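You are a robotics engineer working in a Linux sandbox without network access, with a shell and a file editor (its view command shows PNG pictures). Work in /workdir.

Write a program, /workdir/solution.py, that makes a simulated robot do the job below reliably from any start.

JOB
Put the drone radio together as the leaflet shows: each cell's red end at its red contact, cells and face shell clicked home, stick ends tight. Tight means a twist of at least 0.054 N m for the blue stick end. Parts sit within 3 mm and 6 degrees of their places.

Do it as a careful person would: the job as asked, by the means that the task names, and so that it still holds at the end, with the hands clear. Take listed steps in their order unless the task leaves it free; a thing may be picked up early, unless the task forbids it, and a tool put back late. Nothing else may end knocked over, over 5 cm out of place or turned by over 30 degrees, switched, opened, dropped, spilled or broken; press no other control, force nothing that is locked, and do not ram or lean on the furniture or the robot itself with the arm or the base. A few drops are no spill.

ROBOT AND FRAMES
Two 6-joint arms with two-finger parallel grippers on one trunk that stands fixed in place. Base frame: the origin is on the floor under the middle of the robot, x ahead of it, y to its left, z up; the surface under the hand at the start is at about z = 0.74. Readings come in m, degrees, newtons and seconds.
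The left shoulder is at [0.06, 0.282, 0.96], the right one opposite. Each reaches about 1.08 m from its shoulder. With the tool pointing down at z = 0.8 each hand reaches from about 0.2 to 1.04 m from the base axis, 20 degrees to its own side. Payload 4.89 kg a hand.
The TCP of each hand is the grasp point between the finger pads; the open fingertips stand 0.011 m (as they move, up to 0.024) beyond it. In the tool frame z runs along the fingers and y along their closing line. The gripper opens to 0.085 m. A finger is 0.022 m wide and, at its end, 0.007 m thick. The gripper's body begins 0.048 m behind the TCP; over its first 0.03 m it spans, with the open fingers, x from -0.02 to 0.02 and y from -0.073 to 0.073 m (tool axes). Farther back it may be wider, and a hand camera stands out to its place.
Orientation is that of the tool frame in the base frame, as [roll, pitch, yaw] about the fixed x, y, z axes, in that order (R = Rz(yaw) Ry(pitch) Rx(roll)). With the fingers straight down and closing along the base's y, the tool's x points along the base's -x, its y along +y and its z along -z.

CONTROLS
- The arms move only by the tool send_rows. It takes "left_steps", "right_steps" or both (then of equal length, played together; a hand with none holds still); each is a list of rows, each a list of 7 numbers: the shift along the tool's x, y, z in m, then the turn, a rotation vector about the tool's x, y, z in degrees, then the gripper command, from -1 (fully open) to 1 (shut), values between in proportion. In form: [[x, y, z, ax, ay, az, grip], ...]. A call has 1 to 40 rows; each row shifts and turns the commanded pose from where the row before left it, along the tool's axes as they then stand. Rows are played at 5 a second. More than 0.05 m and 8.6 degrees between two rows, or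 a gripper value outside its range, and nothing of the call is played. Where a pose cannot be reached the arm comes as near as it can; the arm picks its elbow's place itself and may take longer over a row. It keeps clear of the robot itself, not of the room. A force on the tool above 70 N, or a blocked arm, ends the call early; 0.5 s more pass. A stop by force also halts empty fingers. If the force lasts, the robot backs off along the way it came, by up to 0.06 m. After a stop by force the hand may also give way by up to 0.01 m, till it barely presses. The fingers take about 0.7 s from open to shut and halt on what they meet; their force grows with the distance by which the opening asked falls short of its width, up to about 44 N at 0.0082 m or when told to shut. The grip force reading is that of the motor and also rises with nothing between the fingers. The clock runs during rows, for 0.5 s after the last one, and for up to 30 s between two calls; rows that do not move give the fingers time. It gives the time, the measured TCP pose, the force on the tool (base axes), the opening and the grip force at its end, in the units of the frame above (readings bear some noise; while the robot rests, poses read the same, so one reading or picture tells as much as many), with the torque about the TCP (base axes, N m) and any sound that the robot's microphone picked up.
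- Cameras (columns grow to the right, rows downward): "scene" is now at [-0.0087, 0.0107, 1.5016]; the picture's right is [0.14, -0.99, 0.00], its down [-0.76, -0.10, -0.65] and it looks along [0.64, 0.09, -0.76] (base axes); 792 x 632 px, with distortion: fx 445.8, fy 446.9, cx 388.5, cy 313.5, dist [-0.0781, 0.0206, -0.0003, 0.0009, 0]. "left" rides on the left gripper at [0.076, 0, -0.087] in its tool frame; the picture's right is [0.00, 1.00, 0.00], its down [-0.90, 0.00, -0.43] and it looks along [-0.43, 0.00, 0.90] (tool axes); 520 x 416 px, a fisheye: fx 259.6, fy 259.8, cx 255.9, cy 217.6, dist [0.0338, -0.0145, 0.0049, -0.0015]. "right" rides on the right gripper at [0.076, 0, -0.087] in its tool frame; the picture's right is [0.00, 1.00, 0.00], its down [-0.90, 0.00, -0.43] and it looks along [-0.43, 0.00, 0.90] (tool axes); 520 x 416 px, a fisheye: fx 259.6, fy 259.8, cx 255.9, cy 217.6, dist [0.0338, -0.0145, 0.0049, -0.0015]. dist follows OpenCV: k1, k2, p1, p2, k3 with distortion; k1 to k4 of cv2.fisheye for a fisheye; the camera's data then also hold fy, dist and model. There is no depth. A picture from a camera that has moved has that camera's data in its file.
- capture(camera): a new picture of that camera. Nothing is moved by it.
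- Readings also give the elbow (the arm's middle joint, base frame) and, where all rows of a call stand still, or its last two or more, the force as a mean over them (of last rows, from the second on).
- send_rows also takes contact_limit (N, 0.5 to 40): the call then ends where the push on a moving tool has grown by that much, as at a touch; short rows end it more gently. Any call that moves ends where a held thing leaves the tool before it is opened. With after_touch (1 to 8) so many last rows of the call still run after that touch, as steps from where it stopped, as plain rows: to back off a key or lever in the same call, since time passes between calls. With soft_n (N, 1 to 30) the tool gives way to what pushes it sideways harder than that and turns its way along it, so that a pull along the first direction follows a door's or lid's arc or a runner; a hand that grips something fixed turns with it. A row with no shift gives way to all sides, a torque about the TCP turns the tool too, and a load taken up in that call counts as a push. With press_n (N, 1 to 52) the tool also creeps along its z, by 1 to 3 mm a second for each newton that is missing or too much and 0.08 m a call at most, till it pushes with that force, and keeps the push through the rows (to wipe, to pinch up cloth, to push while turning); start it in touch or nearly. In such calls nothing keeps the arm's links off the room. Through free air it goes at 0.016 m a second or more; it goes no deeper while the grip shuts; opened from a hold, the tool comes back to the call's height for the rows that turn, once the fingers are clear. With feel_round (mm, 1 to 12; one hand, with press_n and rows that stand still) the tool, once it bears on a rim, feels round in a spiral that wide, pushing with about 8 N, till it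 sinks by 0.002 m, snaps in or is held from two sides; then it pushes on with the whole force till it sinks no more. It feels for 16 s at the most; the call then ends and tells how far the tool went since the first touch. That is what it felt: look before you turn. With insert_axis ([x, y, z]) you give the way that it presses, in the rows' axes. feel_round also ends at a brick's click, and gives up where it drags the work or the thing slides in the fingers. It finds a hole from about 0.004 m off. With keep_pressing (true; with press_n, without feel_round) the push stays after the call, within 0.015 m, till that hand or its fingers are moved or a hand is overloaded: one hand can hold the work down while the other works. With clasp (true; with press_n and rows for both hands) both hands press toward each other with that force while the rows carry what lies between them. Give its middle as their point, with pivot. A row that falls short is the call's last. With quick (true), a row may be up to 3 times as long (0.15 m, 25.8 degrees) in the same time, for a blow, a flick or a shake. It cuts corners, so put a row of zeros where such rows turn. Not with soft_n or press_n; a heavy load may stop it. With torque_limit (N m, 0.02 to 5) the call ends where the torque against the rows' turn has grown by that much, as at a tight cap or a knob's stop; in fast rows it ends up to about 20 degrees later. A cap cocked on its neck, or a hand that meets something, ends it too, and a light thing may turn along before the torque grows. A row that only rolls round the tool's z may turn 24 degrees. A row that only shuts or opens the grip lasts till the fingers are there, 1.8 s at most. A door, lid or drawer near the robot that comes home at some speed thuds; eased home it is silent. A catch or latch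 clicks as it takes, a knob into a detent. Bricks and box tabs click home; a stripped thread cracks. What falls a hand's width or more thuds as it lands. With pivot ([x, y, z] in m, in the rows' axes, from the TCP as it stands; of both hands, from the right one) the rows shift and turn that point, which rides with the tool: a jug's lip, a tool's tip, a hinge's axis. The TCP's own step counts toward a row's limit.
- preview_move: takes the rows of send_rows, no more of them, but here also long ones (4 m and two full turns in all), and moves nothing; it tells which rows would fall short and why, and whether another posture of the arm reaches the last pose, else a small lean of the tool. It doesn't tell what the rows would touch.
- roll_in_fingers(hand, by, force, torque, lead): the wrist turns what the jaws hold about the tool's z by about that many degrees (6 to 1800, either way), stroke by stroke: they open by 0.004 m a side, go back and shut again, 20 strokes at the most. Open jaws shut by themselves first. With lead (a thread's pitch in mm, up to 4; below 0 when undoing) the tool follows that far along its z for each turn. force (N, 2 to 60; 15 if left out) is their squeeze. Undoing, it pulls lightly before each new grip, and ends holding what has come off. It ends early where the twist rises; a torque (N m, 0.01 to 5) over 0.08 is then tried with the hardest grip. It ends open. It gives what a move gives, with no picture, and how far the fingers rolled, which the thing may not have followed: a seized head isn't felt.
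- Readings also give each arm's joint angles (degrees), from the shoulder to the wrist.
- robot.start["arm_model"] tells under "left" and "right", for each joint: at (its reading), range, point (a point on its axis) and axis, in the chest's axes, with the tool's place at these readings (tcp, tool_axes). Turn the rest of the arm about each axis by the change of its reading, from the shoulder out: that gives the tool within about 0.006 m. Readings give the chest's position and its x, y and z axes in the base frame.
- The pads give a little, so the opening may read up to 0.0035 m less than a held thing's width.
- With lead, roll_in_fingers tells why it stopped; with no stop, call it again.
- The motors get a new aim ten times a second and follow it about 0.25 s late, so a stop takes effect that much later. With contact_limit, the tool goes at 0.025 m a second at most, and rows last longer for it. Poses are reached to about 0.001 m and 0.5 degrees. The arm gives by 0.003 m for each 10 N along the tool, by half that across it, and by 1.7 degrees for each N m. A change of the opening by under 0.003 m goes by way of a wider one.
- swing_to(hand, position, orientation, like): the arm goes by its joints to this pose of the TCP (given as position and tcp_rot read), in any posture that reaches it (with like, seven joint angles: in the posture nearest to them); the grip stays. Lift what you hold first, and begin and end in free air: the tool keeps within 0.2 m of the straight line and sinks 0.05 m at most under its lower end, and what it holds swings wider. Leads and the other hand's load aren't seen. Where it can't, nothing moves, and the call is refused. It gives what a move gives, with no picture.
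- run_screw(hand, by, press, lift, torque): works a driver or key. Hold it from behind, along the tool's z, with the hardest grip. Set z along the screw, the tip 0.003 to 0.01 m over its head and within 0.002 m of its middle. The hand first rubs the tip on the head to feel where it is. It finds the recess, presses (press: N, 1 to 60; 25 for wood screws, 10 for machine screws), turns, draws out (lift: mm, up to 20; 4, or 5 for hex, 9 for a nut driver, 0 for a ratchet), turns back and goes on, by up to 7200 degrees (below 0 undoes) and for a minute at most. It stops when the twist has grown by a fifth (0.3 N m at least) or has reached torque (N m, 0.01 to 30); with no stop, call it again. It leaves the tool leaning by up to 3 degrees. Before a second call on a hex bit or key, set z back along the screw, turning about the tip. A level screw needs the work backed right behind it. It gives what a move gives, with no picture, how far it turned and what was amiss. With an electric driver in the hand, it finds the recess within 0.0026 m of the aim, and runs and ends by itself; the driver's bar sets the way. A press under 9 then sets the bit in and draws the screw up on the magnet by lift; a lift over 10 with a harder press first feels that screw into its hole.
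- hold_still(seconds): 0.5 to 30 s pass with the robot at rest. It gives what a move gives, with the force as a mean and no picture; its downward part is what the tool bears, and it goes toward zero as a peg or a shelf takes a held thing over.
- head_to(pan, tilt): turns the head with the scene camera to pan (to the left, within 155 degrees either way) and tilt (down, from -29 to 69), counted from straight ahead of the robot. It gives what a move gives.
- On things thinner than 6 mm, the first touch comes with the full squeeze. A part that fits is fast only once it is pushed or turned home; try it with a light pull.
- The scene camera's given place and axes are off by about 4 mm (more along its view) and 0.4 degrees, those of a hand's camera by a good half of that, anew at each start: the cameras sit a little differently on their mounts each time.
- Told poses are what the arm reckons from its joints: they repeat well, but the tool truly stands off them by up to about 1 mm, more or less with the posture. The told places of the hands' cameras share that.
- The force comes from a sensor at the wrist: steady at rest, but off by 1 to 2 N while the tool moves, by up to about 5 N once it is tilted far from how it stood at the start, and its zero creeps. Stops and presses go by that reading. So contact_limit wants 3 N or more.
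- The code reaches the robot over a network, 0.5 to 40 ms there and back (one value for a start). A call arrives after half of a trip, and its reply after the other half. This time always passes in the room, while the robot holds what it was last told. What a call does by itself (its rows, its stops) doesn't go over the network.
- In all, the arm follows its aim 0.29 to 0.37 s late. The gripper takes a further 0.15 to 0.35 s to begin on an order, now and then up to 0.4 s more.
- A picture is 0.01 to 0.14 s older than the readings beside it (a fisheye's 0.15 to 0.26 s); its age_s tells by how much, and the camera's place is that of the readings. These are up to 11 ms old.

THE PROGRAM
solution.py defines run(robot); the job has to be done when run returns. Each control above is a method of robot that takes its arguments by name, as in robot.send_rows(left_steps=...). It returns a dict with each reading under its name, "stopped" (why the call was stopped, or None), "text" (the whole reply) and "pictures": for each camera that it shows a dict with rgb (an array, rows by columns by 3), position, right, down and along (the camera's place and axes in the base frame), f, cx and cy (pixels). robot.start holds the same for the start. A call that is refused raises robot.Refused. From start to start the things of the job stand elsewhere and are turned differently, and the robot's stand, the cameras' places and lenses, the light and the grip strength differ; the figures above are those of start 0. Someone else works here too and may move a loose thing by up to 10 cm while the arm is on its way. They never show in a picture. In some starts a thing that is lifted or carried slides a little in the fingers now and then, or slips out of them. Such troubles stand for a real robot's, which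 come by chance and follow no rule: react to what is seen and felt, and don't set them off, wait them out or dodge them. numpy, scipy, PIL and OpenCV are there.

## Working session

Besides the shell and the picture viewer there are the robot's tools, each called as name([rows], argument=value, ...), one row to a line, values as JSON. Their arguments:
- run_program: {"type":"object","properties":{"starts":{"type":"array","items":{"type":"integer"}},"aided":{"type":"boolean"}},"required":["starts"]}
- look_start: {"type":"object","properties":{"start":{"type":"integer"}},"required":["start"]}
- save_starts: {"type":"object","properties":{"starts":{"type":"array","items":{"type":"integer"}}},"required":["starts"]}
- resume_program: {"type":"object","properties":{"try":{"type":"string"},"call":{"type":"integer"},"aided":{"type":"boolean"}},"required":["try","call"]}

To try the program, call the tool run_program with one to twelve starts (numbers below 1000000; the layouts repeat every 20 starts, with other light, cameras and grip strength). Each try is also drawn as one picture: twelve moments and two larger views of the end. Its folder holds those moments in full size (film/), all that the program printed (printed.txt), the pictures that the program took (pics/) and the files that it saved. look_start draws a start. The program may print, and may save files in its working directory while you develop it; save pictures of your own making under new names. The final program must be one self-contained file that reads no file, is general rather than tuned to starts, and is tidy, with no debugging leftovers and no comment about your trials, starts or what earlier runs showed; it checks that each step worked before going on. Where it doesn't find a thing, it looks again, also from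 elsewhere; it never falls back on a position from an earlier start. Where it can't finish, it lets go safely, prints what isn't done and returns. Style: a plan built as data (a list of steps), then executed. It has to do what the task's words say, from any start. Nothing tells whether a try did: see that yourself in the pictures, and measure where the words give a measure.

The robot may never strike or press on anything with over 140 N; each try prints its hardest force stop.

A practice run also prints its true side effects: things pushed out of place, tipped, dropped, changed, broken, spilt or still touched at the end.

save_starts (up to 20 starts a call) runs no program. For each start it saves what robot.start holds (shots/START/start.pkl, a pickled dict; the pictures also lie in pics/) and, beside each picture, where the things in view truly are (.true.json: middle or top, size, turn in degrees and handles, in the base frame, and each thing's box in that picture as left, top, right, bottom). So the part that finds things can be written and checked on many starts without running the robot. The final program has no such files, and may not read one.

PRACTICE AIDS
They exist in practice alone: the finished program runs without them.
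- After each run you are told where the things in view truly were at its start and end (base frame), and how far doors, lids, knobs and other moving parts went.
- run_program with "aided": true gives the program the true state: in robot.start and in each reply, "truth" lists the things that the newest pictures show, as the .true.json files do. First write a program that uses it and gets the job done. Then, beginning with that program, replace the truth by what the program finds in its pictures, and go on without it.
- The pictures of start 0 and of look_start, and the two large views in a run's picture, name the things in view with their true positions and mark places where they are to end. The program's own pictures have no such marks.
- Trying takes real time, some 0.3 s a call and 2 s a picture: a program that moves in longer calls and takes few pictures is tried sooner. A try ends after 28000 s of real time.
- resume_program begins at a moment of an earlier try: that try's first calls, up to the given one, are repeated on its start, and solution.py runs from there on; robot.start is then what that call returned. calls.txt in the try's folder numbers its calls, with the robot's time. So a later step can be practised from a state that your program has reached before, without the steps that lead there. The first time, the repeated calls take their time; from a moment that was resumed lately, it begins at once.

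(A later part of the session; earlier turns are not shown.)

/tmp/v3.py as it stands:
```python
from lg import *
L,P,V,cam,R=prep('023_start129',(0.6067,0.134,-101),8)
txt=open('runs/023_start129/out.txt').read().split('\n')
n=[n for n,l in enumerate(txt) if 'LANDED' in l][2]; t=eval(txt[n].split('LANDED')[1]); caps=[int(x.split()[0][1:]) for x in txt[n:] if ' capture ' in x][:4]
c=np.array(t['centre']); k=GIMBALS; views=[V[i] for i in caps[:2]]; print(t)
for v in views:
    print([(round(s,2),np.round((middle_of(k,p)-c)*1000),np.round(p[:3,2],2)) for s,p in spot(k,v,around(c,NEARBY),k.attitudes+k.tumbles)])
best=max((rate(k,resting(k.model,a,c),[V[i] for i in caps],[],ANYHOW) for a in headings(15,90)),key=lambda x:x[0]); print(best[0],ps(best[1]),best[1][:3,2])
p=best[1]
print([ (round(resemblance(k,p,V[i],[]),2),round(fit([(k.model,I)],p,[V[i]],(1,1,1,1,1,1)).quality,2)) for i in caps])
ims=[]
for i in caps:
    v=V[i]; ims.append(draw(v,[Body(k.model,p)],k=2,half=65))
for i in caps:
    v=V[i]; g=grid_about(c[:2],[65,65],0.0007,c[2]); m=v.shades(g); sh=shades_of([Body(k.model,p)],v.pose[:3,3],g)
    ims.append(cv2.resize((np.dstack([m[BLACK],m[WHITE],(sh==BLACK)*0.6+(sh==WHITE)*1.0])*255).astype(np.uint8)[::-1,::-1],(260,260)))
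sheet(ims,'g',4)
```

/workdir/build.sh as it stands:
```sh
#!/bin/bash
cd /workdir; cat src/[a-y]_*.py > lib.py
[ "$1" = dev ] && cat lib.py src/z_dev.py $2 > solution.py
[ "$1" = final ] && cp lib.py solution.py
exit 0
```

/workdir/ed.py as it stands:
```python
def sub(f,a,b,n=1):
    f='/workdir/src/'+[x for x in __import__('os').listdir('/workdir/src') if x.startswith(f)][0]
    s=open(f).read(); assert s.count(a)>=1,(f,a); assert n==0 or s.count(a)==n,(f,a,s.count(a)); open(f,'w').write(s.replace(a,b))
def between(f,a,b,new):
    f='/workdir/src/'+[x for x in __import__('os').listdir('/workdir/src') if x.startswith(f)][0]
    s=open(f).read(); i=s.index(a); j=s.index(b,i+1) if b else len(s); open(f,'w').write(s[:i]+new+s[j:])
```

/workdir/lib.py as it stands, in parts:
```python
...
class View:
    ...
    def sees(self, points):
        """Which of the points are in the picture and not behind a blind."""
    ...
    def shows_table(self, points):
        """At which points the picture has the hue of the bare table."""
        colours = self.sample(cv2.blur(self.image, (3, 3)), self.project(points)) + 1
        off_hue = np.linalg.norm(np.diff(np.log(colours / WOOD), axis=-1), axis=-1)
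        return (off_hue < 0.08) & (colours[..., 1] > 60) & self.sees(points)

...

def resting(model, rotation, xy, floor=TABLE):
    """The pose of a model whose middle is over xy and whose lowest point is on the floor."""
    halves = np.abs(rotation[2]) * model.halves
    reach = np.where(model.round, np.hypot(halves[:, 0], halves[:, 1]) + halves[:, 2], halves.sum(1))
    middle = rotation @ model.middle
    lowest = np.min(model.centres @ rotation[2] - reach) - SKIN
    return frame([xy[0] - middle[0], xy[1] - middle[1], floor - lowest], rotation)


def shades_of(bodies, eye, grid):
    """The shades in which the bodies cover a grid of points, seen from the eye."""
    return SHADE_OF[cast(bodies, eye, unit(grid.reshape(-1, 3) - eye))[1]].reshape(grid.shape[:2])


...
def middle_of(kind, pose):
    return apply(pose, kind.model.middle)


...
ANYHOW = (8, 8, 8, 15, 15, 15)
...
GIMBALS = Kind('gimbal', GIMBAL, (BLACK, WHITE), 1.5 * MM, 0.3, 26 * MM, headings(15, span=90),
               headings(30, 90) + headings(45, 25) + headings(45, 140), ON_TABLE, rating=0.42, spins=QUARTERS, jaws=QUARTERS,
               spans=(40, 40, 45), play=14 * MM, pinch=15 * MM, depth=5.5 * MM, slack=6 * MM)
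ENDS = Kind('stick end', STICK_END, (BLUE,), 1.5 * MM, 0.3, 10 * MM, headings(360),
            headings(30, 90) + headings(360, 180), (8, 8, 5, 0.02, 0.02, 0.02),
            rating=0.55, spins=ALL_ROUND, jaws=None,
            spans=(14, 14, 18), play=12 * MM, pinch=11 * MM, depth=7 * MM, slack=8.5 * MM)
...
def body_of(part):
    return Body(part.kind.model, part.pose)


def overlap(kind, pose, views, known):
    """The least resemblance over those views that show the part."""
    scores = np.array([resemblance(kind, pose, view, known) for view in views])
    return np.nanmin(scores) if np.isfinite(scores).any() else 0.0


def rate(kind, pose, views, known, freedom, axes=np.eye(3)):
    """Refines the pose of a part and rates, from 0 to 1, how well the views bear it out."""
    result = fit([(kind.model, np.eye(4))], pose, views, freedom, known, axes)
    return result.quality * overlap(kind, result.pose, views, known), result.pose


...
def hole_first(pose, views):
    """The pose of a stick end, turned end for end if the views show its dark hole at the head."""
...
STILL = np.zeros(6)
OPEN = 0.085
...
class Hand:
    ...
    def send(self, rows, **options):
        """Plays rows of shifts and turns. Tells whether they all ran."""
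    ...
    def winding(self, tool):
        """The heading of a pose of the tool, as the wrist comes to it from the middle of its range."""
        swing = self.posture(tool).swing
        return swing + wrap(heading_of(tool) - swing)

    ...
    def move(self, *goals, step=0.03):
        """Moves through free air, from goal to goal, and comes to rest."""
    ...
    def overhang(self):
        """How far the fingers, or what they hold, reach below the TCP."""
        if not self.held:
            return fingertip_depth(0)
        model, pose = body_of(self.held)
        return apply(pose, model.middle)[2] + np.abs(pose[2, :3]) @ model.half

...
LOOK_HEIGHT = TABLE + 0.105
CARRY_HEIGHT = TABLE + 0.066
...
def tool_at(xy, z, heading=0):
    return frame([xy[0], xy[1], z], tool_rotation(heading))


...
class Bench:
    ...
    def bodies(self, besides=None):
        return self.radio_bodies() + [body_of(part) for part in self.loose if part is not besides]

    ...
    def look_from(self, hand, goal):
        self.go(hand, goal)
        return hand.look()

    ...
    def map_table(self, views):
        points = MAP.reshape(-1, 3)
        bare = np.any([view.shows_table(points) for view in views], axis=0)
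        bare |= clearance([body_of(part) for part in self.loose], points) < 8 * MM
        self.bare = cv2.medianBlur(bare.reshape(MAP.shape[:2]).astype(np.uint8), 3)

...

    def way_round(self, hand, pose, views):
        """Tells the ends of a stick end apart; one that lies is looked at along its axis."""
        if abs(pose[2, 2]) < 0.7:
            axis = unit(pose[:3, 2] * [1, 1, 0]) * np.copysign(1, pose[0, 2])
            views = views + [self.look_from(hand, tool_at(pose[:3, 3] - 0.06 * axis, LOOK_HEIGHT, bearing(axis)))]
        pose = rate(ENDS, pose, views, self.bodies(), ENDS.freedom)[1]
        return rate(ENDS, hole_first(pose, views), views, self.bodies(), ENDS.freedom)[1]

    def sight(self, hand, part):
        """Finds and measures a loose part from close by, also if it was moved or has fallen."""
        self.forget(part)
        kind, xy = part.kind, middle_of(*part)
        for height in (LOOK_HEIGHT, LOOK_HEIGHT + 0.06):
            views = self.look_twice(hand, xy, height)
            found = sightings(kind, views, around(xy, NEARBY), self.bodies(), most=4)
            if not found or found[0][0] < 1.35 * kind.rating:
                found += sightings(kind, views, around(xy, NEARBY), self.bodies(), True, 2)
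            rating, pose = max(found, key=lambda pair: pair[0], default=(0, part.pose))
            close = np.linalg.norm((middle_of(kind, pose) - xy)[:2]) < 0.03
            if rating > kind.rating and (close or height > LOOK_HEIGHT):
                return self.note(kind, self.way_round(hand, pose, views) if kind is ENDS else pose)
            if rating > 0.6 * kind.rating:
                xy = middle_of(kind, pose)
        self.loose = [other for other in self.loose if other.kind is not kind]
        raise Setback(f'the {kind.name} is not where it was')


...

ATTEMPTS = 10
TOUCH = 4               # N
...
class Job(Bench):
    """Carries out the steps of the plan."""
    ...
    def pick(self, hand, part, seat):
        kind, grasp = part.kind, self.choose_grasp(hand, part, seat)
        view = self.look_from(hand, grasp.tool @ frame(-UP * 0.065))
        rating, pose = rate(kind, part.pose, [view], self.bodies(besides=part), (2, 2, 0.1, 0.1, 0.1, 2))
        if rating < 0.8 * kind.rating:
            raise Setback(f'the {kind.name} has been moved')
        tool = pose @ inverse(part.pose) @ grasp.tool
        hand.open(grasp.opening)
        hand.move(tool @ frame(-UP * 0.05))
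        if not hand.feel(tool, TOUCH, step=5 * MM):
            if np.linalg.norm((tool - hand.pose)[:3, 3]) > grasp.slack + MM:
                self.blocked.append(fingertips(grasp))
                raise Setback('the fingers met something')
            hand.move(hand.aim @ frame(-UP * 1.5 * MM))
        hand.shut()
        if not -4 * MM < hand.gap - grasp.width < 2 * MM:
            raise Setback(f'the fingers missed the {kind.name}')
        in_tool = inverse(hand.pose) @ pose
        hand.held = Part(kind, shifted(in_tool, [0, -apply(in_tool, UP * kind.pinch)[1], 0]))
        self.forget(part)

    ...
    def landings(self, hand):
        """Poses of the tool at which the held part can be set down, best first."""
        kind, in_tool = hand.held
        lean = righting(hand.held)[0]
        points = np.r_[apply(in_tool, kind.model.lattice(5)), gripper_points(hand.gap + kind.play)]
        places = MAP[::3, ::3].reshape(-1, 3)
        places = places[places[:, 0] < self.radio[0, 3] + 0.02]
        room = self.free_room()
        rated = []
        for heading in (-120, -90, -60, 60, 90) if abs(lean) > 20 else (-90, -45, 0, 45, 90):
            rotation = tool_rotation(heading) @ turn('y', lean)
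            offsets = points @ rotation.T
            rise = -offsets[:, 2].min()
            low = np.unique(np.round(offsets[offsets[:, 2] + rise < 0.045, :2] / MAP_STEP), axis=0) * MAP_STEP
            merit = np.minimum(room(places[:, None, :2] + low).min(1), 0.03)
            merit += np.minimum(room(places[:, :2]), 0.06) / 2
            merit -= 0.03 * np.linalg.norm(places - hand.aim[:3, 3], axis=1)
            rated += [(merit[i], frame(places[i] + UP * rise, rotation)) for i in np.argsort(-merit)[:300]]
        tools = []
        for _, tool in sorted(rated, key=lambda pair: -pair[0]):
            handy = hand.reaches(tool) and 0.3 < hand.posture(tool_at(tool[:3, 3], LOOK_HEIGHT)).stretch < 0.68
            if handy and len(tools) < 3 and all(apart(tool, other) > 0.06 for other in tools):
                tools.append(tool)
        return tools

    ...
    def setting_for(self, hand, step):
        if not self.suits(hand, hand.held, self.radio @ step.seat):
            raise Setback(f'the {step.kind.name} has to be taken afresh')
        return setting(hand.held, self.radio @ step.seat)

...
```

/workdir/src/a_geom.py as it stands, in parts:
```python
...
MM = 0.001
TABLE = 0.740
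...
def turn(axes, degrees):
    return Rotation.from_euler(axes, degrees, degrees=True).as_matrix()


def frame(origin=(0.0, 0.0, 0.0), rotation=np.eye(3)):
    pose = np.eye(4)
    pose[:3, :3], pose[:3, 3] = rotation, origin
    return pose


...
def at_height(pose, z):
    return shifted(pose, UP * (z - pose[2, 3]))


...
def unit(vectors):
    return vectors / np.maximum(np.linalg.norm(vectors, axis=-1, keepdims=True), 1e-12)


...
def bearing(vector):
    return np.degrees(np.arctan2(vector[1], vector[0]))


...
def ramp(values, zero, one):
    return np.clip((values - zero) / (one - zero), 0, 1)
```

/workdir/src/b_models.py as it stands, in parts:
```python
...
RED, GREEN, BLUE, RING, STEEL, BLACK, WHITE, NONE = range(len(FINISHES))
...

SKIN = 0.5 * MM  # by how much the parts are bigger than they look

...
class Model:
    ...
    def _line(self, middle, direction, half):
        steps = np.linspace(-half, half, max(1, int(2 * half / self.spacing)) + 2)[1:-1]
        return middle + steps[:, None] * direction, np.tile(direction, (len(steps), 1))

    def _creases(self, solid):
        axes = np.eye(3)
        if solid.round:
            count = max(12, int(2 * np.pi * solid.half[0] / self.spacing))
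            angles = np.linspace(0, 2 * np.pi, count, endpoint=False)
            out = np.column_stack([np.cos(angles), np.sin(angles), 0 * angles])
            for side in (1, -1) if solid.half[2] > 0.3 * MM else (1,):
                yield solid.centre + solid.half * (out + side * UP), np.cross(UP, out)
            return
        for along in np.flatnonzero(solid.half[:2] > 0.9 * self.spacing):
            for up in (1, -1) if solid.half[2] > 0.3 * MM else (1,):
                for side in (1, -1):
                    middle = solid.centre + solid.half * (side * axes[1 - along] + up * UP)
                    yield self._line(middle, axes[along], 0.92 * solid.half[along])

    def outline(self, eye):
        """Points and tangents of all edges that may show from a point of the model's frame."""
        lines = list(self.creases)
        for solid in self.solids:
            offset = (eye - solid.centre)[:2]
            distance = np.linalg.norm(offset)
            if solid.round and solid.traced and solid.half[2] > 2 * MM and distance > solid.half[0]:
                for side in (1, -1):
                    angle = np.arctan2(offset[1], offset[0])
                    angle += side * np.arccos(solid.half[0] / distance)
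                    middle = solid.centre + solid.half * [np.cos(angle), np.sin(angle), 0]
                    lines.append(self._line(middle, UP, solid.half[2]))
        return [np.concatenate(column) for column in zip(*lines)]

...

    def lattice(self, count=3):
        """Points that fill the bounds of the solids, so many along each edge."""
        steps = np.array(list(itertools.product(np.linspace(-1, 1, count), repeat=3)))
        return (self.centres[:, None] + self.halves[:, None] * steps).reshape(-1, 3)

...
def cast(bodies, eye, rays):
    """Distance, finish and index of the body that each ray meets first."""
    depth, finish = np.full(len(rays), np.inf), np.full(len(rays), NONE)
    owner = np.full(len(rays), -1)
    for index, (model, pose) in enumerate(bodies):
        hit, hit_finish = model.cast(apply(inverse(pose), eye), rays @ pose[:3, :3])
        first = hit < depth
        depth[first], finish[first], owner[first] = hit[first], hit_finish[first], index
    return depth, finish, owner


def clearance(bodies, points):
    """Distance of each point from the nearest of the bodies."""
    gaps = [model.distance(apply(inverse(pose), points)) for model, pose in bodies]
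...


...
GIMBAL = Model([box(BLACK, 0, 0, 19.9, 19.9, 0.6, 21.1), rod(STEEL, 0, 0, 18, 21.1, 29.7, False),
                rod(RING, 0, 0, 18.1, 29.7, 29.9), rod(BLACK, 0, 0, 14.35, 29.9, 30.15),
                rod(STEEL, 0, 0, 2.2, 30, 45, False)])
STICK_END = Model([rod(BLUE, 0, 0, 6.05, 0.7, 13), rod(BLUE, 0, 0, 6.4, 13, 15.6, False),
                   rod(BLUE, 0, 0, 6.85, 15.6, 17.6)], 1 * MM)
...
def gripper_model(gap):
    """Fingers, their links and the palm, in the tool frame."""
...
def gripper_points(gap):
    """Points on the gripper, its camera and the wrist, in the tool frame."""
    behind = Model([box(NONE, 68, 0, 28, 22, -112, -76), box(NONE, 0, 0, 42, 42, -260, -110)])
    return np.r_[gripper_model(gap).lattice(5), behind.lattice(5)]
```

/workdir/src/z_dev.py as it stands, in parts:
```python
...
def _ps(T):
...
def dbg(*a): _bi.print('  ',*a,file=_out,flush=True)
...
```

View /workdir/v/g.png

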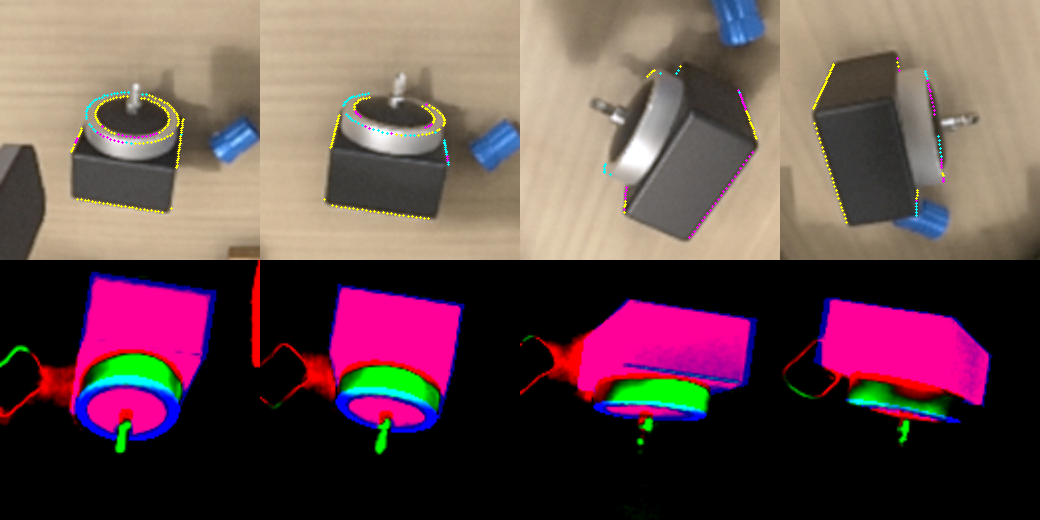

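```bash
cd /workdir; cat t_find.py | head -40; cat > /tmp/e1.py <<'EOF'
from ed import *
between('b_', "        for along in np.flatnonzero(solid.half[:2]", "    def outline(self, eye):", '''        for along in np.flatnonzero(solid.half > 0.9 * self.spacing):
            first, second = np.delete(axes, along, axis=0)
            for one, other in itertools.product((1, -1), (1, -1) if solid.half[2] > 0.3 * MM else (1,)):
                middle = solid.centre + solid.half * (one * first + other * second)
                yield self._line(middle, axes[along], 0.92 * solid.half[along])

''')
sub('b_', """        first = hit < depth
""", """        if model is GIMBAL and pose[2, 2] < 0.7:
            hit_finish = ON_ITS_SIDE[hit_finish]
        first = hit < depth
""")
sub('b_', """SKIN = 0.5 * MM""", """# A gimbal's polished ring shows white where it faces up.
ON_ITS_SIDE = np.array([RED, GREEN, BLUE, STEEL, RING, BLACK, WHITE, NONE])

SKIN = 0.5 * MM""")
sub('f_', "self.bodies(), True, 2)", "self.bodies(), True, 4)")
sub('f_', """        bare = np.any([view.shows_table(points) for view in views], axis=0)
""", """        bare = sum(view.sees(points) * (view.shows_table(points) - 0.65) for view in views) > 0
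""")
sub('c_', "(colours[..., 1] > 60) & self.sees(points)", "(colours[..., 1] > 60)")
sub('f_', "bare |= clearance([body_of(part) for part in self.loose], points) < 8 * MM", "bare |= clearance([body_of(part) for part in self.loose], points) < 14 * MM")
between('f_', "    def way_round(self, hand, pose, views):", "    def sight(self, hand, part):", '''    def way_round(self, hand, pose, views):
        """Tells the ends of a stick end apart; one that lies is looked at along its axis."""
        if abs(pose[2, 2]) > 0.95:
            rotation = turn('x', 0 if pose[2, 2] > 0 else 180)
            pose, freedom = frame(middle_of(ENDS, pose) - rotation @ STICK_END.middle, rotation), ENDS.freedom
        else:
            axis = unit(pose[:3, 2] * [1, 1, 0]) * np.copysign(1, pose[0, 2])
            tool = tool_at(pose[:3, 3] - 0.06 * axis, LOOK_HEIGHT, bearing(axis))
            views, freedom = views + [self.look_from(hand, tool)], ANYHOW
        pose = rate(ENDS, pose, views, self.bodies(), freedom)[1]
        return rate(ENDS, hole_first(pose, views), views, self.bodies(), freedom)[1]

''')
EOF
python /tmp/e1.py && ./build.sh dev && python /tmp/v3.py | cut -c1-330; python /tmp/v2.py | grep -A1 gimbal
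```

```text
from dv import *
from ds import load
from shape import calibrated
import sys,time
from multiprocessing import Pool
NAMES={'radio face shell':FACE,'lithium cell':CELLS,'stick gimbal':GIMBALS,'blue stick end':ENDS}
I=np.eye(4)
def one(s):
    cv2.setNumThreads(1)
    L,cam,_,f=calibrated(s); known=[Body(BACK_SHELL,f.pose)]
    T={}
    for l in L:
        for t in l['truth']: T[(t['name'],round(t['centre'][0],2),round(t['centre'][1],2))]=t
    out=[]; V=[mkview(l,cam) for l in L[2:5]]
    for nm,k in NAMES.items():
        tr=np.array([t['centre'] for kk,t in T.items() if kk[0]==nm])
        S=distinct(k,[x for v in V for x in spot(k,v,WORK_AREA,k.attitudes,known)])
        for sc,p in S[:8]:
            W=[v for v in V if v.sees(middle_of(k,p)[None])[0]]
            W=sorted(W,key=lambda v:apart(v.pose,p))[:2]
            if not W: continue
            g=fit([(k.model,I)],p,W,k.freedom,known,reaches=(5,4,3,2,2))
            d=np.hypot(*(tr[:,:2]-middle_of(k,g.pose)[:2]).T).min()
            r=[resemblance(k,g.pose,v,known) for v in W]
            out.append((s,k.name,'far',d,sc,g.quality,np.nanmin(r+[1]),len(W),*middle_of(k,g.pose)))
        B=[l for l in L if l['tag']==nm]
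        for a,b in zip(B[::2],B[1::2]):
            W=[mkview(a,cam),mkview(b,cam)]; c=np.array(a['state']['left_position'][:2])
            S=spot(k,W[1],(c-0.13,c+0.13),k.attitudes,known)
            for sc,p in S[:4]:
                g=fit([(k.model,I)],p,W,k.freedom,known)
                d=np.hypot(*(tr[:,:2]-middle_of(k,g.pose)[:2]).T).min()
                r=[resemblance(k,g.pose,v,known) for v in W]
                out.append((s,k.name,'near',d,sc,g.quality,np.nanmin(r+[1]),len(W),*middle_of(k,g.pose)))
    return out
if __name__=='__main__':
    with Pool(2) as P: R=sum(P.map(one,range(20)),[])
    pickle.dump(R,open('/tmp/find.pkl','wb'))
    for w in ('far','near'):
        for k in NAMES.values():
{'name': 'stick gimbal', 'centre': [0.5, -0.088, 0.76], 'size': [0.04, 0.04, 0.045], 'yaw': 81.0, 'tilt': 90, 'foot_top_z': [0.74, 0.78]}
[(np.float32(0.77), array([126., -47.,   3.]), array([0., 0., 1.])), (np.float32(0.67), array([-1.,  1.,  0.]), array([-1.,  0.,  0.])), (np.float32(0.52), array([ 93., -41.,   0.]), array([1., 0., 0.])), (np.float32(0.49), array([-25., -65.,  -1.]), array([-0.  , -0.64, -0.77])), (np.float32(0.44), array([125.,  90.,  -1.]), ar
[(np.float32(0.82), array([125., -47.,   3.]), array([0., 0., 1.])), (np.float32(0.71), array([-1.,  1.,  0.]), array([-1.,  0.,  0.])), (np.float32(0.46), array([131., -87.,  -1.]), array([ 0.64,  0.  , -0.77])), (np.float32(0.37), array([-123.,   38.,   -1.]), array([-0.45,  0.45, -0.77])), (np.float32(0.33), array([-60., -66.
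0.35833851234723485 [522.21 -91.43 759.46] [-86.7   89.78  84.23] [-0.99  0.16  0.  ]
[(np.float64(0.68), np.float64(0.81)), (np.float64(0.69), np.float64(0.69)), (np.float64(0.62), np.float64(0.67)), (np.float64(0.5), np.float64(0.65))]
126 gimbal 0 -121.0 | 0.70 [ 0.1 -0.5  0.7] [-0. -0.  1.] ; 0.01 [127.2 -47.    0.7] [0. 0. 1.] 
     fallen 0.70 [-0.7 -0.3  2.2] [-0.   -0.02  1.  ] ; 0.04 [-17.4  21.5  -1.8] [-0.24  0.97  0.01] 2 11 s
126 gimbal 0 44.0 | 0.69 [ 0.6 -0.5  0.7] [-0.  0.  1.] 
     fallen 0.69 [ 0.  -0.4  1.8] [ 0. -0.  1.] ; 0.40 [156.2  20.5 -11.2] [ 0.81 -0.21 -0.55] 2 11 s
--
129 gimbal 90 81.0 | 0.78 [125.  -46.9   2.7] [-0.  0.  1.] ; 0.05 [16.3 -0.4  2.7] [ 0. -0.  1.] 
     fallen 0.79 [123.8 -46.6   3.6] [ 0. -0.  1.] ; 0.60 [ 1.5 -0.4 -2.5] [-0.98  0.16 -0.09] 2 12 s
129 gimbal 0 -179.0 | 0.73 [1.1 0.8 0.7] [0. 0. 1.] ; 0.05 [-117.5   56.8    0.7] [0. 0. 1.] 
     fallen 0.73 [0.8 0.8 1.2] [0.   0.01 1.  ] ; 0.23 [-121.9   52.1   -4.9] [-0.91  0.19 -0.36] 2 12 s
```

View /workdir/v/maps.png

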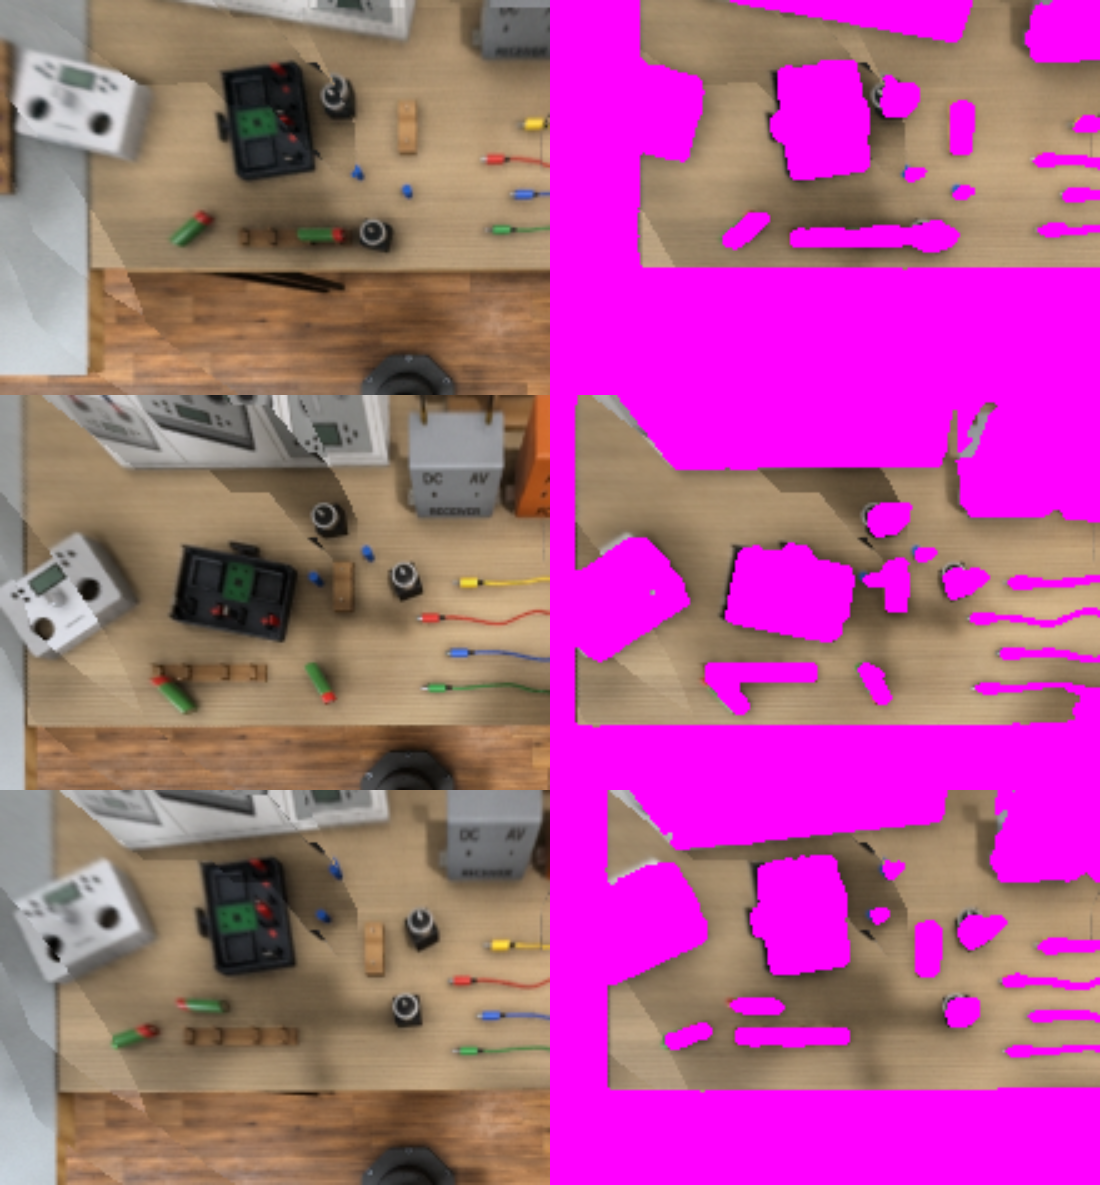

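```bash
cd /workdir; cat > /tmp/e1.py <<'EOF'
from ed import *
between('c_', "def resting(model, rotation, xy, floor=TABLE):", "def shades_of(", '''def resting(model, rotation, xy, floor=TABLE):
    """The pose of a model whose middle is over xy and whose lowest point is on the floor."""
    middle = rotation @ model.middle
    return frame([xy[0] - middle[0], xy[1] - middle[1], floor - model.lowest(rotation)], rotation)


''')
sub('b_', "    def lattice(self, count=3):", '''    def lowest(self, rotation):
        """The height of the lowest point over the origin when the model is so turned."""
        halves = np.abs(rotation[2]) * self.halves
        reach = np.where(self.round, np.hypot(halves[:, 0], halves[:, 1]) + halves[:, 2], halves.sum(1))
        return np.min(self.centres @ rotation[2] - reach) - SKIN

    def lattice(self, count=5):''')
sub('b_', "return np.r_[gripper_model(gap).lattice(5), behind.lattice(5)]", "return np.r_[gripper_model(gap).lattice(), behind.lattice()]")
sub('g_', "kind.model.lattice(5)", "kind.model.lattice()")
sub('d_', """    return result.quality * overlap(kind, result.pose, views, known), result.pose
""", """    sunk = TABLE - result.pose[2, 3] - kind.model.lowest(result.pose[:3, :3])
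    return result.quality * overlap(kind, result.pose, views, known) * ramp(sunk, 12 * MM, 5 * MM), result.pose
""")
sub('d_', "ON_TABLE, rating=0.42,", "ON_TABLE, rating=0.38,")
sub('g_', "if rating < 0.8 * kind.rating:", "if rating < 0.6 * kind.rating:")
sub('g_', "ATTEMPTS = 10", "ATTEMPTS = 14")
sub('z_', ">1800", ">2700")
EOF
python /tmp/e1.py
cat > x_inject.py <<'EOF'
_bring=Job.bring; _dropped={}; _rng=None
DROP_KINDS=('cell','gimbal','face shell','stick end')
def _bring2(self,hand,step):
    global _rng
    if _rng is None: _rng=np.random.default_rng(int(self.radio[0,3]*1e7))
    if step.name not in _dropped and step.kind.name in DROP_KINDS:
        tool=self.setting_for(hand,step); _dropped[step.name]=1
        h=CARRY_HEIGHT+hand.overhang(); hand.move(at_height(hand.aim,h))
        f=_rng.uniform(0.05,1.0); a=hand.aim
        w0,w1=hand.winding(a),hand.winding(tool)
        hand.move(tool_at(a[:3,3]+f*(tool-a)[:3,3],h,w0+f*(w1-w0)))
        dbg('!!! DROP',step.name,round(f,2),_ps(hand.pose@hand.held.pose))
        g=float(1-2*(hand.gap+0.01)/OPEN)
        hand.robot.send_rows(**{hand.side+'_steps':[[0,0,0,0,0,0,g]]*3})
        hand.send([STILL]*5)
    _bring(self,hand,step)
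Job.bring=_bring2
EOF
./build.sh dev x_inject.py; python -c "import solution"
```

```text
(no output)
```

run_program(starts=[145,147,130,133,134,135], aided=true)

```text
start 145: the program ran to its end; ended at 1319 s after 518 calls; force stops 0; side effects: none; picture: runs/024_start145/film.png
truly, at the start (base frame, m): radio back shell middle [0.624, 0.055, 0.751], turned -117.0 degrees; stick gimbal middle [0.694, -0.179, 0.762], turned -12.0 degrees; stick gimbal middle [0.476, -0.161, 0.762], turned 177.0 degrees; lithium cell middle [0.412, 0.26, 0.749], turned 176.0 degrees; lithium cell middle [0.466, -0.059, 0.749], turned -57.0 degrees; radio face shell middle [0.578, 0.359, 0.757], turned 101.0 degrees; blue stick end middle [0.589, -0.154, 0.759], turned 63.0 degrees; blue stick end middle [0.674, -0.125, 0.749], turned 30.0 degrees; cell rest middle [0.435, 0.08, 0.749], turned -90.0 degrees; yellow plug middle [0.575, -0.33, 0.746], turned 180.0 degrees; red plug middle [0.52, -0.272, 0.746], turned 180.0 degrees; radio leaflet middle [0.865, 0.072, 0.873], turned -85.0 degrees; blue plug middle [0.465, -0.317, 0.746], turned 180.0 degrees; peg block middle [0.554, -0.148, 0.747], turned -83.0 degrees; green plug middle [0.41, -0.28, 0.746], turned 180.0 degrees; purple spacer middle [0.588, 0.511, 0.763], turned -90.0 degrees
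truly, at the end (base frame, m): radio back shell middle [0.624, 0.056, 0.751], turned -119.0 degrees; stick gimbal middle [0.657, 0.093, 0.766], turned 60.0 degrees; stick gimbal middle [0.611, 0.009, 0.766], turned 151.0 degrees; radio face shell middle [0.615, 0.061, 0.771], turned -118.0 degrees; blue stick end middle [0.657, 0.093, 0.79], turned 71.0 degrees; blue stick end middle [0.611, 0.009, 0.79], turned 30.0 degrees; purple spacer middle [0.488, 0.511, 0.763], turned -90.0 degrees; brass thumb nut middle [0.488, 0.559, 0.753], turned -90.0 degrees; purple spacer middle [0.538, 0.511, 0.763], turned -90.0 degrees; brass thumb nut middle [0.538, 0.559, 0.753], turned -90.0 degrees; orange motor arm middle [0.483, 0.674, 0.757], turned -90.0 degrees; purple spacer middle [0.588, 0.511, 0.763], turned -90.0 degrees; brass thumb nut middle [0.588, 0.559, 0.753], turned -90.0 degrees; blue plug middle [0.465, -0.317, 0.746], turned 180.0 degrees; silver motor arm middle [0.548, 0.674, 0.757], turned -90.0 degrees; peg board middle [0.588, 0.535, 0.747], turned -90.0 degrees

start 147: the program ran to its end; ended at 1069 s after 547 calls; force stops 0; side effects: none; picture: runs/024_start147/film.png
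truly, at the start (base frame, m): radio back shell middle [0.579, 0.168, 0.751], turned -94.0 degrees; stick gimbal middle [0.425, -0.01, 0.762], turned -31.0 degrees; stick gimbal middle [0.42, -0.157, 0.762], turned 13.0 degrees; lithium cell middle [0.423, 0.291, 0.749], turned -89.0 degrees; lithium cell middle [0.414, 0.066, 0.751], turned -177.0 degrees; radio face shell middle [0.599, 0.419, 0.757], turned 79.0 degrees; blue stick end middle [0.537, 0.051, 0.749], turned -145.0 degrees; blue stick end middle [0.538, -0.044, 0.749], turned 34.0 degrees; peg block middle [0.57, -0.085, 0.747], turned -90.0 degrees; red plug middle [0.52, -0.222, 0.746], turned -180.0 degrees; yellow plug middle [0.575, -0.28, 0.746], turned -180.0 degrees; blue plug middle [0.465, -0.267, 0.746], turned -180.0 degrees; cell rest middle [0.455, 0.125, 0.749], turned -93.0 degrees; green plug middle [0.41, -0.23, 0.746], turned -180.0 degrees; radio leaflet middle [0.83, 0.102, 0.873], turned -90.0 degrees; purple spacer middle [0.588, 0.561, 0.763], turned -90.0 degrees
truly, at the end (base frame, m): radio back shell middle [0.582, 0.17, 0.751], turned -94.0 degrees; stick gimbal middle [0.59, 0.121, 0.766], turned -94.0 degrees; stick gimbal middle [0.597, 0.216, 0.766], turned -5.0 degrees; radio face shell middle [0.571, 0.17, 0.771], turned -94.0 degrees; blue stick end middle [0.477, -0.079, 0.749], turned 13.0 degrees; blue stick end middle [0.528, -0.061, 0.747], turned -22.0 degrees; purple spacer middle [0.488, 0.561, 0.763], turned -90.0 degrees; brass thumb nut middle [0.488, 0.609, 0.753], turned -90.0 degrees; purple spacer middle [0.538, 0.561, 0.763], turned -90.0 degrees; brass thumb nut middle [0.538, 0.609, 0.753], turned -90.0 degrees; orange motor arm middle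 [0.483, 0.724, 0.757], turned -90.0 degrees; purple spacer middle [0.588, 0.561, 0.763], turned -90.0 degrees; brass thumb nut middle [0.588, 0.609, 0.753], turned -90.0 degrees; peg board middle [0.588, 0.585, 0.747], turned -90.0 degrees; silver motor arm middle [0.548, 0.724, 0.757], turned -90.0 degrees; purple spacer middle [0.638, 0.561, 0.763], turned -90.0 degrees

start 130: the program ran to its end; ended at 1101 s after 458 calls; force stops 0; side effects: rc cell1 on the floor; picture: runs/024_start130/film.png
truly, at the start (base frame, m): radio back shell middle [0.667, 0.069, 0.751], turned -90.0 degrees; stick gimbal middle [0.676, -0.079, 0.762], turned -18.0 degrees; stick gimbal middle [0.429, 0.095, 0.762], turned -23.0 degrees; lithium cell middle [0.543, 0.074, 0.752], turned 18.0 degrees; lithium cell middle [0.441, -0.007, 0.749], turned -75.0 degrees; radio face shell middle [0.532, 0.279, 0.757], turned -151.0 degrees; blue stick end middle [0.51, -0.124, 0.749], turned 41.0 degrees; blue stick end middle [0.664, -0.239, 0.749], turned 149.0 degrees; yellow plug middle [0.625, -0.33, 0.746], turned -180.0 degrees; red plug middle [0.57, -0.272, 0.746], turned -180.0 degrees; blue plug middle [0.515, -0.317, 0.746], turned -180.0 degrees; peg block middle [0.62, -0.135, 0.747], turned -90.0 degrees; green plug middle [0.46, -0.28, 0.746], turned -180.0 degrees; purple spacer middle [0.538, 0.511, 0.763], turned -90.0 degrees; purple spacer middle [0.588, 0.511, 0.763], turned -90.0 degrees; purple spacer middle [0.638, 0.511, 0.763], turned -90.0 degrees
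truly, at the end (base frame, m): radio back shell middle [0.63, -0.008, 0.751], turned -90.0 degrees; stick gimbal middle [0.696, -0.11, 0.762], turned -3.0 degrees; stick gimbal middle [0.429, 0.095, 0.762], turned -23.0 degrees; lithium cell middle [0.588, -0.048, 0.757], turned -90.0 degrees; lithium cell middle [0.33, -0.093, 0.009], turned 168.0 degrees; radio face shell middle [0.532, 0.279, 0.757], turned -151.0 degrees; blue stick end middle [0.51, -0.124, 0.749], turned 41.0 degrees; blue stick end middle [0.664, -0.239, 0.749], turned 149.0 degrees; purple spacer middle [0.538, 0.511, 0.763], turned -90.0 degrees; brass thumb nut middle [0.538, 0.559, 0.753], turned -90.0 degrees; purple spacer middle [0.588, 0.511, 0.763], turned -90.0 degrees; orange motor arm middle [0.533, 0.674, 0.757], turned -90.0 degrees; brass thumb nut middle [0.588, 0.559, 0.753], turned -90.0 degrees; blue plug middle [0.515, -0.317, 0.746], turned -180.0 degrees; green plug middle [0.46, -0.28, 0.746], turned -180.0 degrees; purple spacer middle [0.638, 0.511, 0.763], turned -90.0 degrees

start 133: the program ran to its end; ended at 1246 s after 495 calls; force stops 0; side effects: none; picture: runs/024_start133/film.png
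truly, at the start (base frame, m): radio back shell middle [0.67, 0.183, 0.751], turned -80.0 degrees; stick gimbal middle [0.51, -0.017, 0.762], turned 2.0 degrees; stick gimbal middle [0.667, 0.025, 0.762], turned 47.0 degrees; lithium cell middle [0.502, 0.202, 0.751], turned -14.0 degrees; lithium cell middle [0.519, 0.063, 0.749], turned 178.0 degrees; radio face shell middle [0.652, 0.36, 0.757], turned -3.0 degrees; blue stick end middle [0.623, -0.122, 0.749], turned -74.0 degrees; blue stick end middle [0.779, 0.029, 0.749], turned -69.0 degrees; blue plug middle [0.565, -0.217, 0.746], turned 180.0 degrees; red plug middle [0.62, -0.172, 0.746], turned 180.0 degrees; green plug middle [0.51, -0.18, 0.746], turned 180.0 degrees; yellow plug middle [0.675, -0.23, 0.746], turned 180.0 degrees; peg block middle [0.67, -0.035, 0.747], turned -90.0 degrees; radio leaflet middle [0.946, 0.217, 0.873], turned -101.0 degrees; purple spacer middle [0.688, 0.611, 0.763], turned -90.0 degrees; purple spacer middle [0.738, 0.611, 0.763], turned -90.0 degrees
truly, at the end (base frame, m): radio back shell middle [0.672, 0.177, 0.751], turned -83.0 degrees; stick gimbal middle [0.677, 0.226, 0.766], turned -84.0 degrees; stick gimbal middle [0.689, 0.131, 0.766], turned 7.0 degrees; radio face shell middle [0.661, 0.176, 0.771], turned -83.0 degrees; blue stick end middle [0.677, 0.226, 0.79], turned -87.0 degrees; blue stick end middle [0.689, 0.131, 0.79], turned -67.0 degrees; purple spacer middle [0.588, 0.611, 0.763], turned -90.0 degrees; brass thumb nut middle [0.588, 0.659, 0.753], turned -90.0 degrees; purple spacer middle [0.638, 0.611, 0.763], turned -90.0 degrees

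start 134: the program ran to its end; ended at 512 s after 268 calls; force stops 0; side effects: none; picture: runs/024_start134/film.png
truly, at the start (base frame, m): radio back shell middle [0.589, 0.148, 0.751], turned -90.0 degrees; stick gimbal middle [0.433, 0.018, 0.762], turned -57.0 degrees; stick gimbal middle [0.474, 0.359, 0.762], turned -109.0 degrees; lithium cell middle [0.468, 0.242, 0.752], turned 161.0 degrees; lithium cell middle [0.367, 0.102, 0.749], turned 77.0 degrees; radio face shell middle [0.597, 0.356, 0.757], turned -96.0 degrees; blue stick end middle [0.462, -0.054, 0.749], turned -144.0 degrees; blue stick end middle [0.658, -0.014, 0.749], turned 164.0 degrees; peg block middle [0.57, -0.035, 0.747], turned -90.0 degrees; purple spacer middle [0.538, 0.611, 0.763], turned -90.0 degrees; purple spacer middle [0.588, 0.611, 0.763], turned -90.0 degrees; purple spacer middle [0.488, 0.611, 0.763], turned -90.0 degrees; red plug middle [0.52, -0.172, 0.746], turned 180.0 degrees; purple spacer middle [0.638, 0.611, 0.763], turned -90.0 degrees; brass thumb nut middle [0.538, 0.659, 0.753], turned -90.0 degrees; peg board middle [0.588, 0.635, 0.747], turned -90.0 degrees
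truly, at the end (base frame, m): radio back shell middle [0.59, 0.148, 0.751], turned -90.0 degrees; stick gimbal middle [0.433, 0.018, 0.762], turned -57.0 degrees; stick gimbal middle [0.474, 0.359, 0.762], turned -109.0 degrees; lithium cell middle [0.457, 0.182, 0.753], turned -168.0 degrees; lithium cell middle [0.367, 0.102, 0.749], turned 77.0 degrees; radio face shell middle [0.597, 0.356, 0.757], turned -96.0 degrees; blue stick end middle [0.462, -0.054, 0.749], turned -144.0 degrees; blue stick end middle [0.658, -0.014, 0.749], turned 164.0 degrees; purple spacer middle [0.488, 0.611, 0.763], turned -90.0 degrees; purple spacer middle [0.538, 0.611, 0.763], turned -90.0 degrees; brass thumb nut middle [0.488, 0.659, 0.753], turned -90.0 degrees; brass thumb nut middle [0.538, 0.659, 0.753], turned -90.0 degrees; purple spacer middle [0.588, 0.611, 0.763], turned -90.0 degrees; orange motor arm middle [0.483, 0.774, 0.757], turned -90.0 degrees; brass thumb nut middle [0.588, 0.659, 0.753], turned -90.0 degrees; peg board middle [0.588, 0.635, 0.747], turned -90.0 degrees

start 135: the program ran to its end; ended at 962 s after 443 calls; force stops 0; side effects: rc cell0 on the floor; rc rest was pushed out of place; picture: runs/024_start135/film.png
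truly, at the start (base frame, m): radio back shell middle [0.578, 0.048, 0.751], turned -96.0 degrees; stick gimbal middle [0.451, -0.117, 0.762], turned -179.0 degrees; stick gimbal middle [0.472, -0.193, 0.762], turned -151.0 degrees; lithium cell middle [0.417, 0.111, 0.751], turned -137.0 degrees; lithium cell middle [0.385, -0.011, 0.749], turned -132.0 degrees; radio face shell middle [0.547, 0.318, 0.757], turned -59.0 degrees; blue stick end middle [0.537, -0.125, 0.749], turned -45.0 degrees; blue stick end middle [0.642, -0.081, 0.759], turned -37.0 degrees; yellow plug middle [0.575, -0.33, 0.746], turned -180.0 degrees; red plug middle [0.52, -0.272, 0.746], turned -180.0 degrees; cell rest middle [0.45, 0.08, 0.749], turned -88.0 degrees; blue plug middle [0.465, -0.317, 0.746], turned -180.0 degrees; wiring chart middle [0.89, -0.5, 0.923], turned -90.0 degrees; radio leaflet middle [0.828, 0.138, 0.873], turned -93.0 degrees; green plug middle [0.41, -0.28, 0.746], turned -180.0 degrees; peg block middle [0.663, -0.097, 0.747], turned -104.0 degrees
truly, at the end (base frame, m): radio back shell middle [0.512, 0.217, 0.765], turned -135.0 degrees; stick gimbal middle [0.451, -0.131, 0.762], turned -179.0 degrees; stick gimbal middle [0.472, -0.193, 0.762], turned -151.0 degrees; lithium cell middle [0.454, 0.217, 0.766], turned -136.0 degrees; radio face shell middle [0.515, 0.371, 0.757], turned -60.0 degrees; blue stick end middle [0.537, -0.125, 0.749], turned -45.0 degrees; blue stick end middle [0.642, -0.081, 0.759], turned -37.0 degrees; purple spacer middle [0.488, 0.511, 0.763], turned -90.0 degrees; brass thumb nut middle [0.488, 0.559, 0.753], turned -90.0 degrees; purple spacer middle [0.538, 0.511, 0.763], turned -90.0 degrees; brass thumb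 nut middle [0.538, 0.559, 0.753], turned -90.0 degrees; orange motor arm middle [0.483, 0.674, 0.757], turned -90.0 degrees; purple spacer middle [0.588, 0.511, 0.763], turned -90.0 degrees; brass thumb nut middle [0.588, 0.559, 0.753], turned -90.0 degrees; silver motor arm middle [0.548, 0.674, 0.757], turned -90.0 degrees; blue plug middle [0.465, -0.317, 0.746], turned -180.0 degrees
```

```bash
cd /workdir; cat > rs.sh <<'EOF'
#!/bin/bash
# rs.sh RUN : short story of each start
for d in /workdir/runs/$1*; do echo "== $(basename $d)"; grep '!!!\|real time\|Error' $d/out.txt | sed 's/   !!! //; s/mount the //; s/tighten the/T/; s/ out of the fingers//; s/\] \[.*/]/; s/, /,/g' | cut -c1-${2:-75} | uniq -c | sed 's/^ *1 //; s/^ *//' | tr '\n' '|'; echo; done
EOF
chmod +x rs.sh; ./rs.sh 024
```

```text
== 024_start130
first cell: the fingers met something|first cell: the cell has to be taken afresh|first cell: the cell slipped|DROP first cell 0.09 [451.5,-6.0,814.9]|first cell: the cell slipped|second cell: the cell is not where it was|second cell: no loose cell is in sight|2 second cell: the cell is not where it was|2 second cell: no loose cell is in sight|2 second cell: the cell is not where it was|DROP second cell 0.52 [626.4,69.2,814.7]|second cell: the cell slipped|second cell: the cell is not where it was|2 second cell: no loose cell is in sight|second cell: the radio has been moved|second cell: the cell is not where it was|Not done: second cell,mount the first gimbal,mount the second gimbal,mount |real time 1400 cpu 639|
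== 024_start133
DROP first cell 0.79 [611.3,121.7,814.7]|first cell: the cell slipped|first cell: the cell has to be taken afresh|DROP second cell 0.76 [595.8,253.0,814.3]|second cell: the cell slipped|DROP first gimbal 0.34 [675.5,62.0,805.0]|first gimbal: the gimbal slipped|DROP second gimbal 0.59 [605.0,128.0,805.5]|second gimbal: the gimbal slipped|second gimbal: the gimbal is not where it was|second gimbal: the gimbal has to be taken afresh|DROP face shell 0.96 [658.0,186.1,805.9]|face shell: the face shell slipped|DROP first stick end 0.1 [770.3,41.1,805.9]|first stick end: the stick end slipped|DROP second stick end 0.4 [643.2,17.1,804.7]|second stick end: the stick end slipped|The radio is together.|real time 1230 cpu 322|
== 024_start134
DROP first cell 0.76 [529.6,140.8,814.9]|first cell: the cell slipped|13 first cell: the fingers missed the cell|Not done: first cell,mount the second cell,mount the first gimbal,mount the|real time 393 cpu 65|
== 024_start135
DROP first cell 1.0 [532.2,13.4,814.7]|first cell: the cell slipped|DROP second cell 0.07 [425.8,109.4,815.0]|second cell: the cell slipped|second cell: the cell is not where it was|2 second cell: the radio has been moved|second cell: the fingers missed the cell|second cell: the cell is not where it was|3 second cell: the radio has been moved|second cell: the cell slipped|4 second cell: the radio has been moved|Not done: second cell,mount the first gimbal,mount the second gimbal,mount |real time 923 cpu 208|
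== 024_start145
DROP first cell 0.68 [535.4,6.5,814.1]|first cell: the cell slipped|DROP second cell 0.63 [535.2,165.3,814.8]|second cell: the cell slipped|DROP first gimbal 0.72 [634.8,-43.7,805.9]|first gimbal: the gimbal slipped|first gimbal: the gimbal has to be taken afresh|6 first gimbal: the gimbal has been moved|first gimbal: the gimbal has to be taken afresh|DROP second gimbal 0.42 [533.7,219.8,805.2]|second gimbal: the gimbal slipped|DROP face shell 0.86 [609.9,101.7,804.4]|face shell: the face shell slipped|DROP first stick end 0.14 [665.1,-106.1,804.9]|first stick end: the stick end slipped|DROP second stick end 0.36 [612.7,-69.0,804.9]|second stick end: the stick end slipped|The radio is together.|real time 1221 cpu 305|
== 024_start147
DROP first cell 0.81 [512.6,120.1,814.9]|first cell: the cell slipped|2 first cell: the fingers met something|first cell: the cell has to be taken afresh|DROP second cell 0.33 [565.6,-42.5,814.0]|second cell: the cell slipped|DROP first gimbal 0.72 [546.5,85.9,805.7]|first gimbal: the gimbal slipped|DROP second gimbal 0.14 [445.9,-104.7,804.6]|second gimbal: the gimbal slipped|DROP face shell 0.41 [588.4,319.9,805.5]|face shell: the face shell slipped|first stick end: the stick end has to be taken afresh|13 first stick end: the fingers met something|Not done: first stick end,T first stick end,mount the second stick end,tigh|real time 870 cpu 164|
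```

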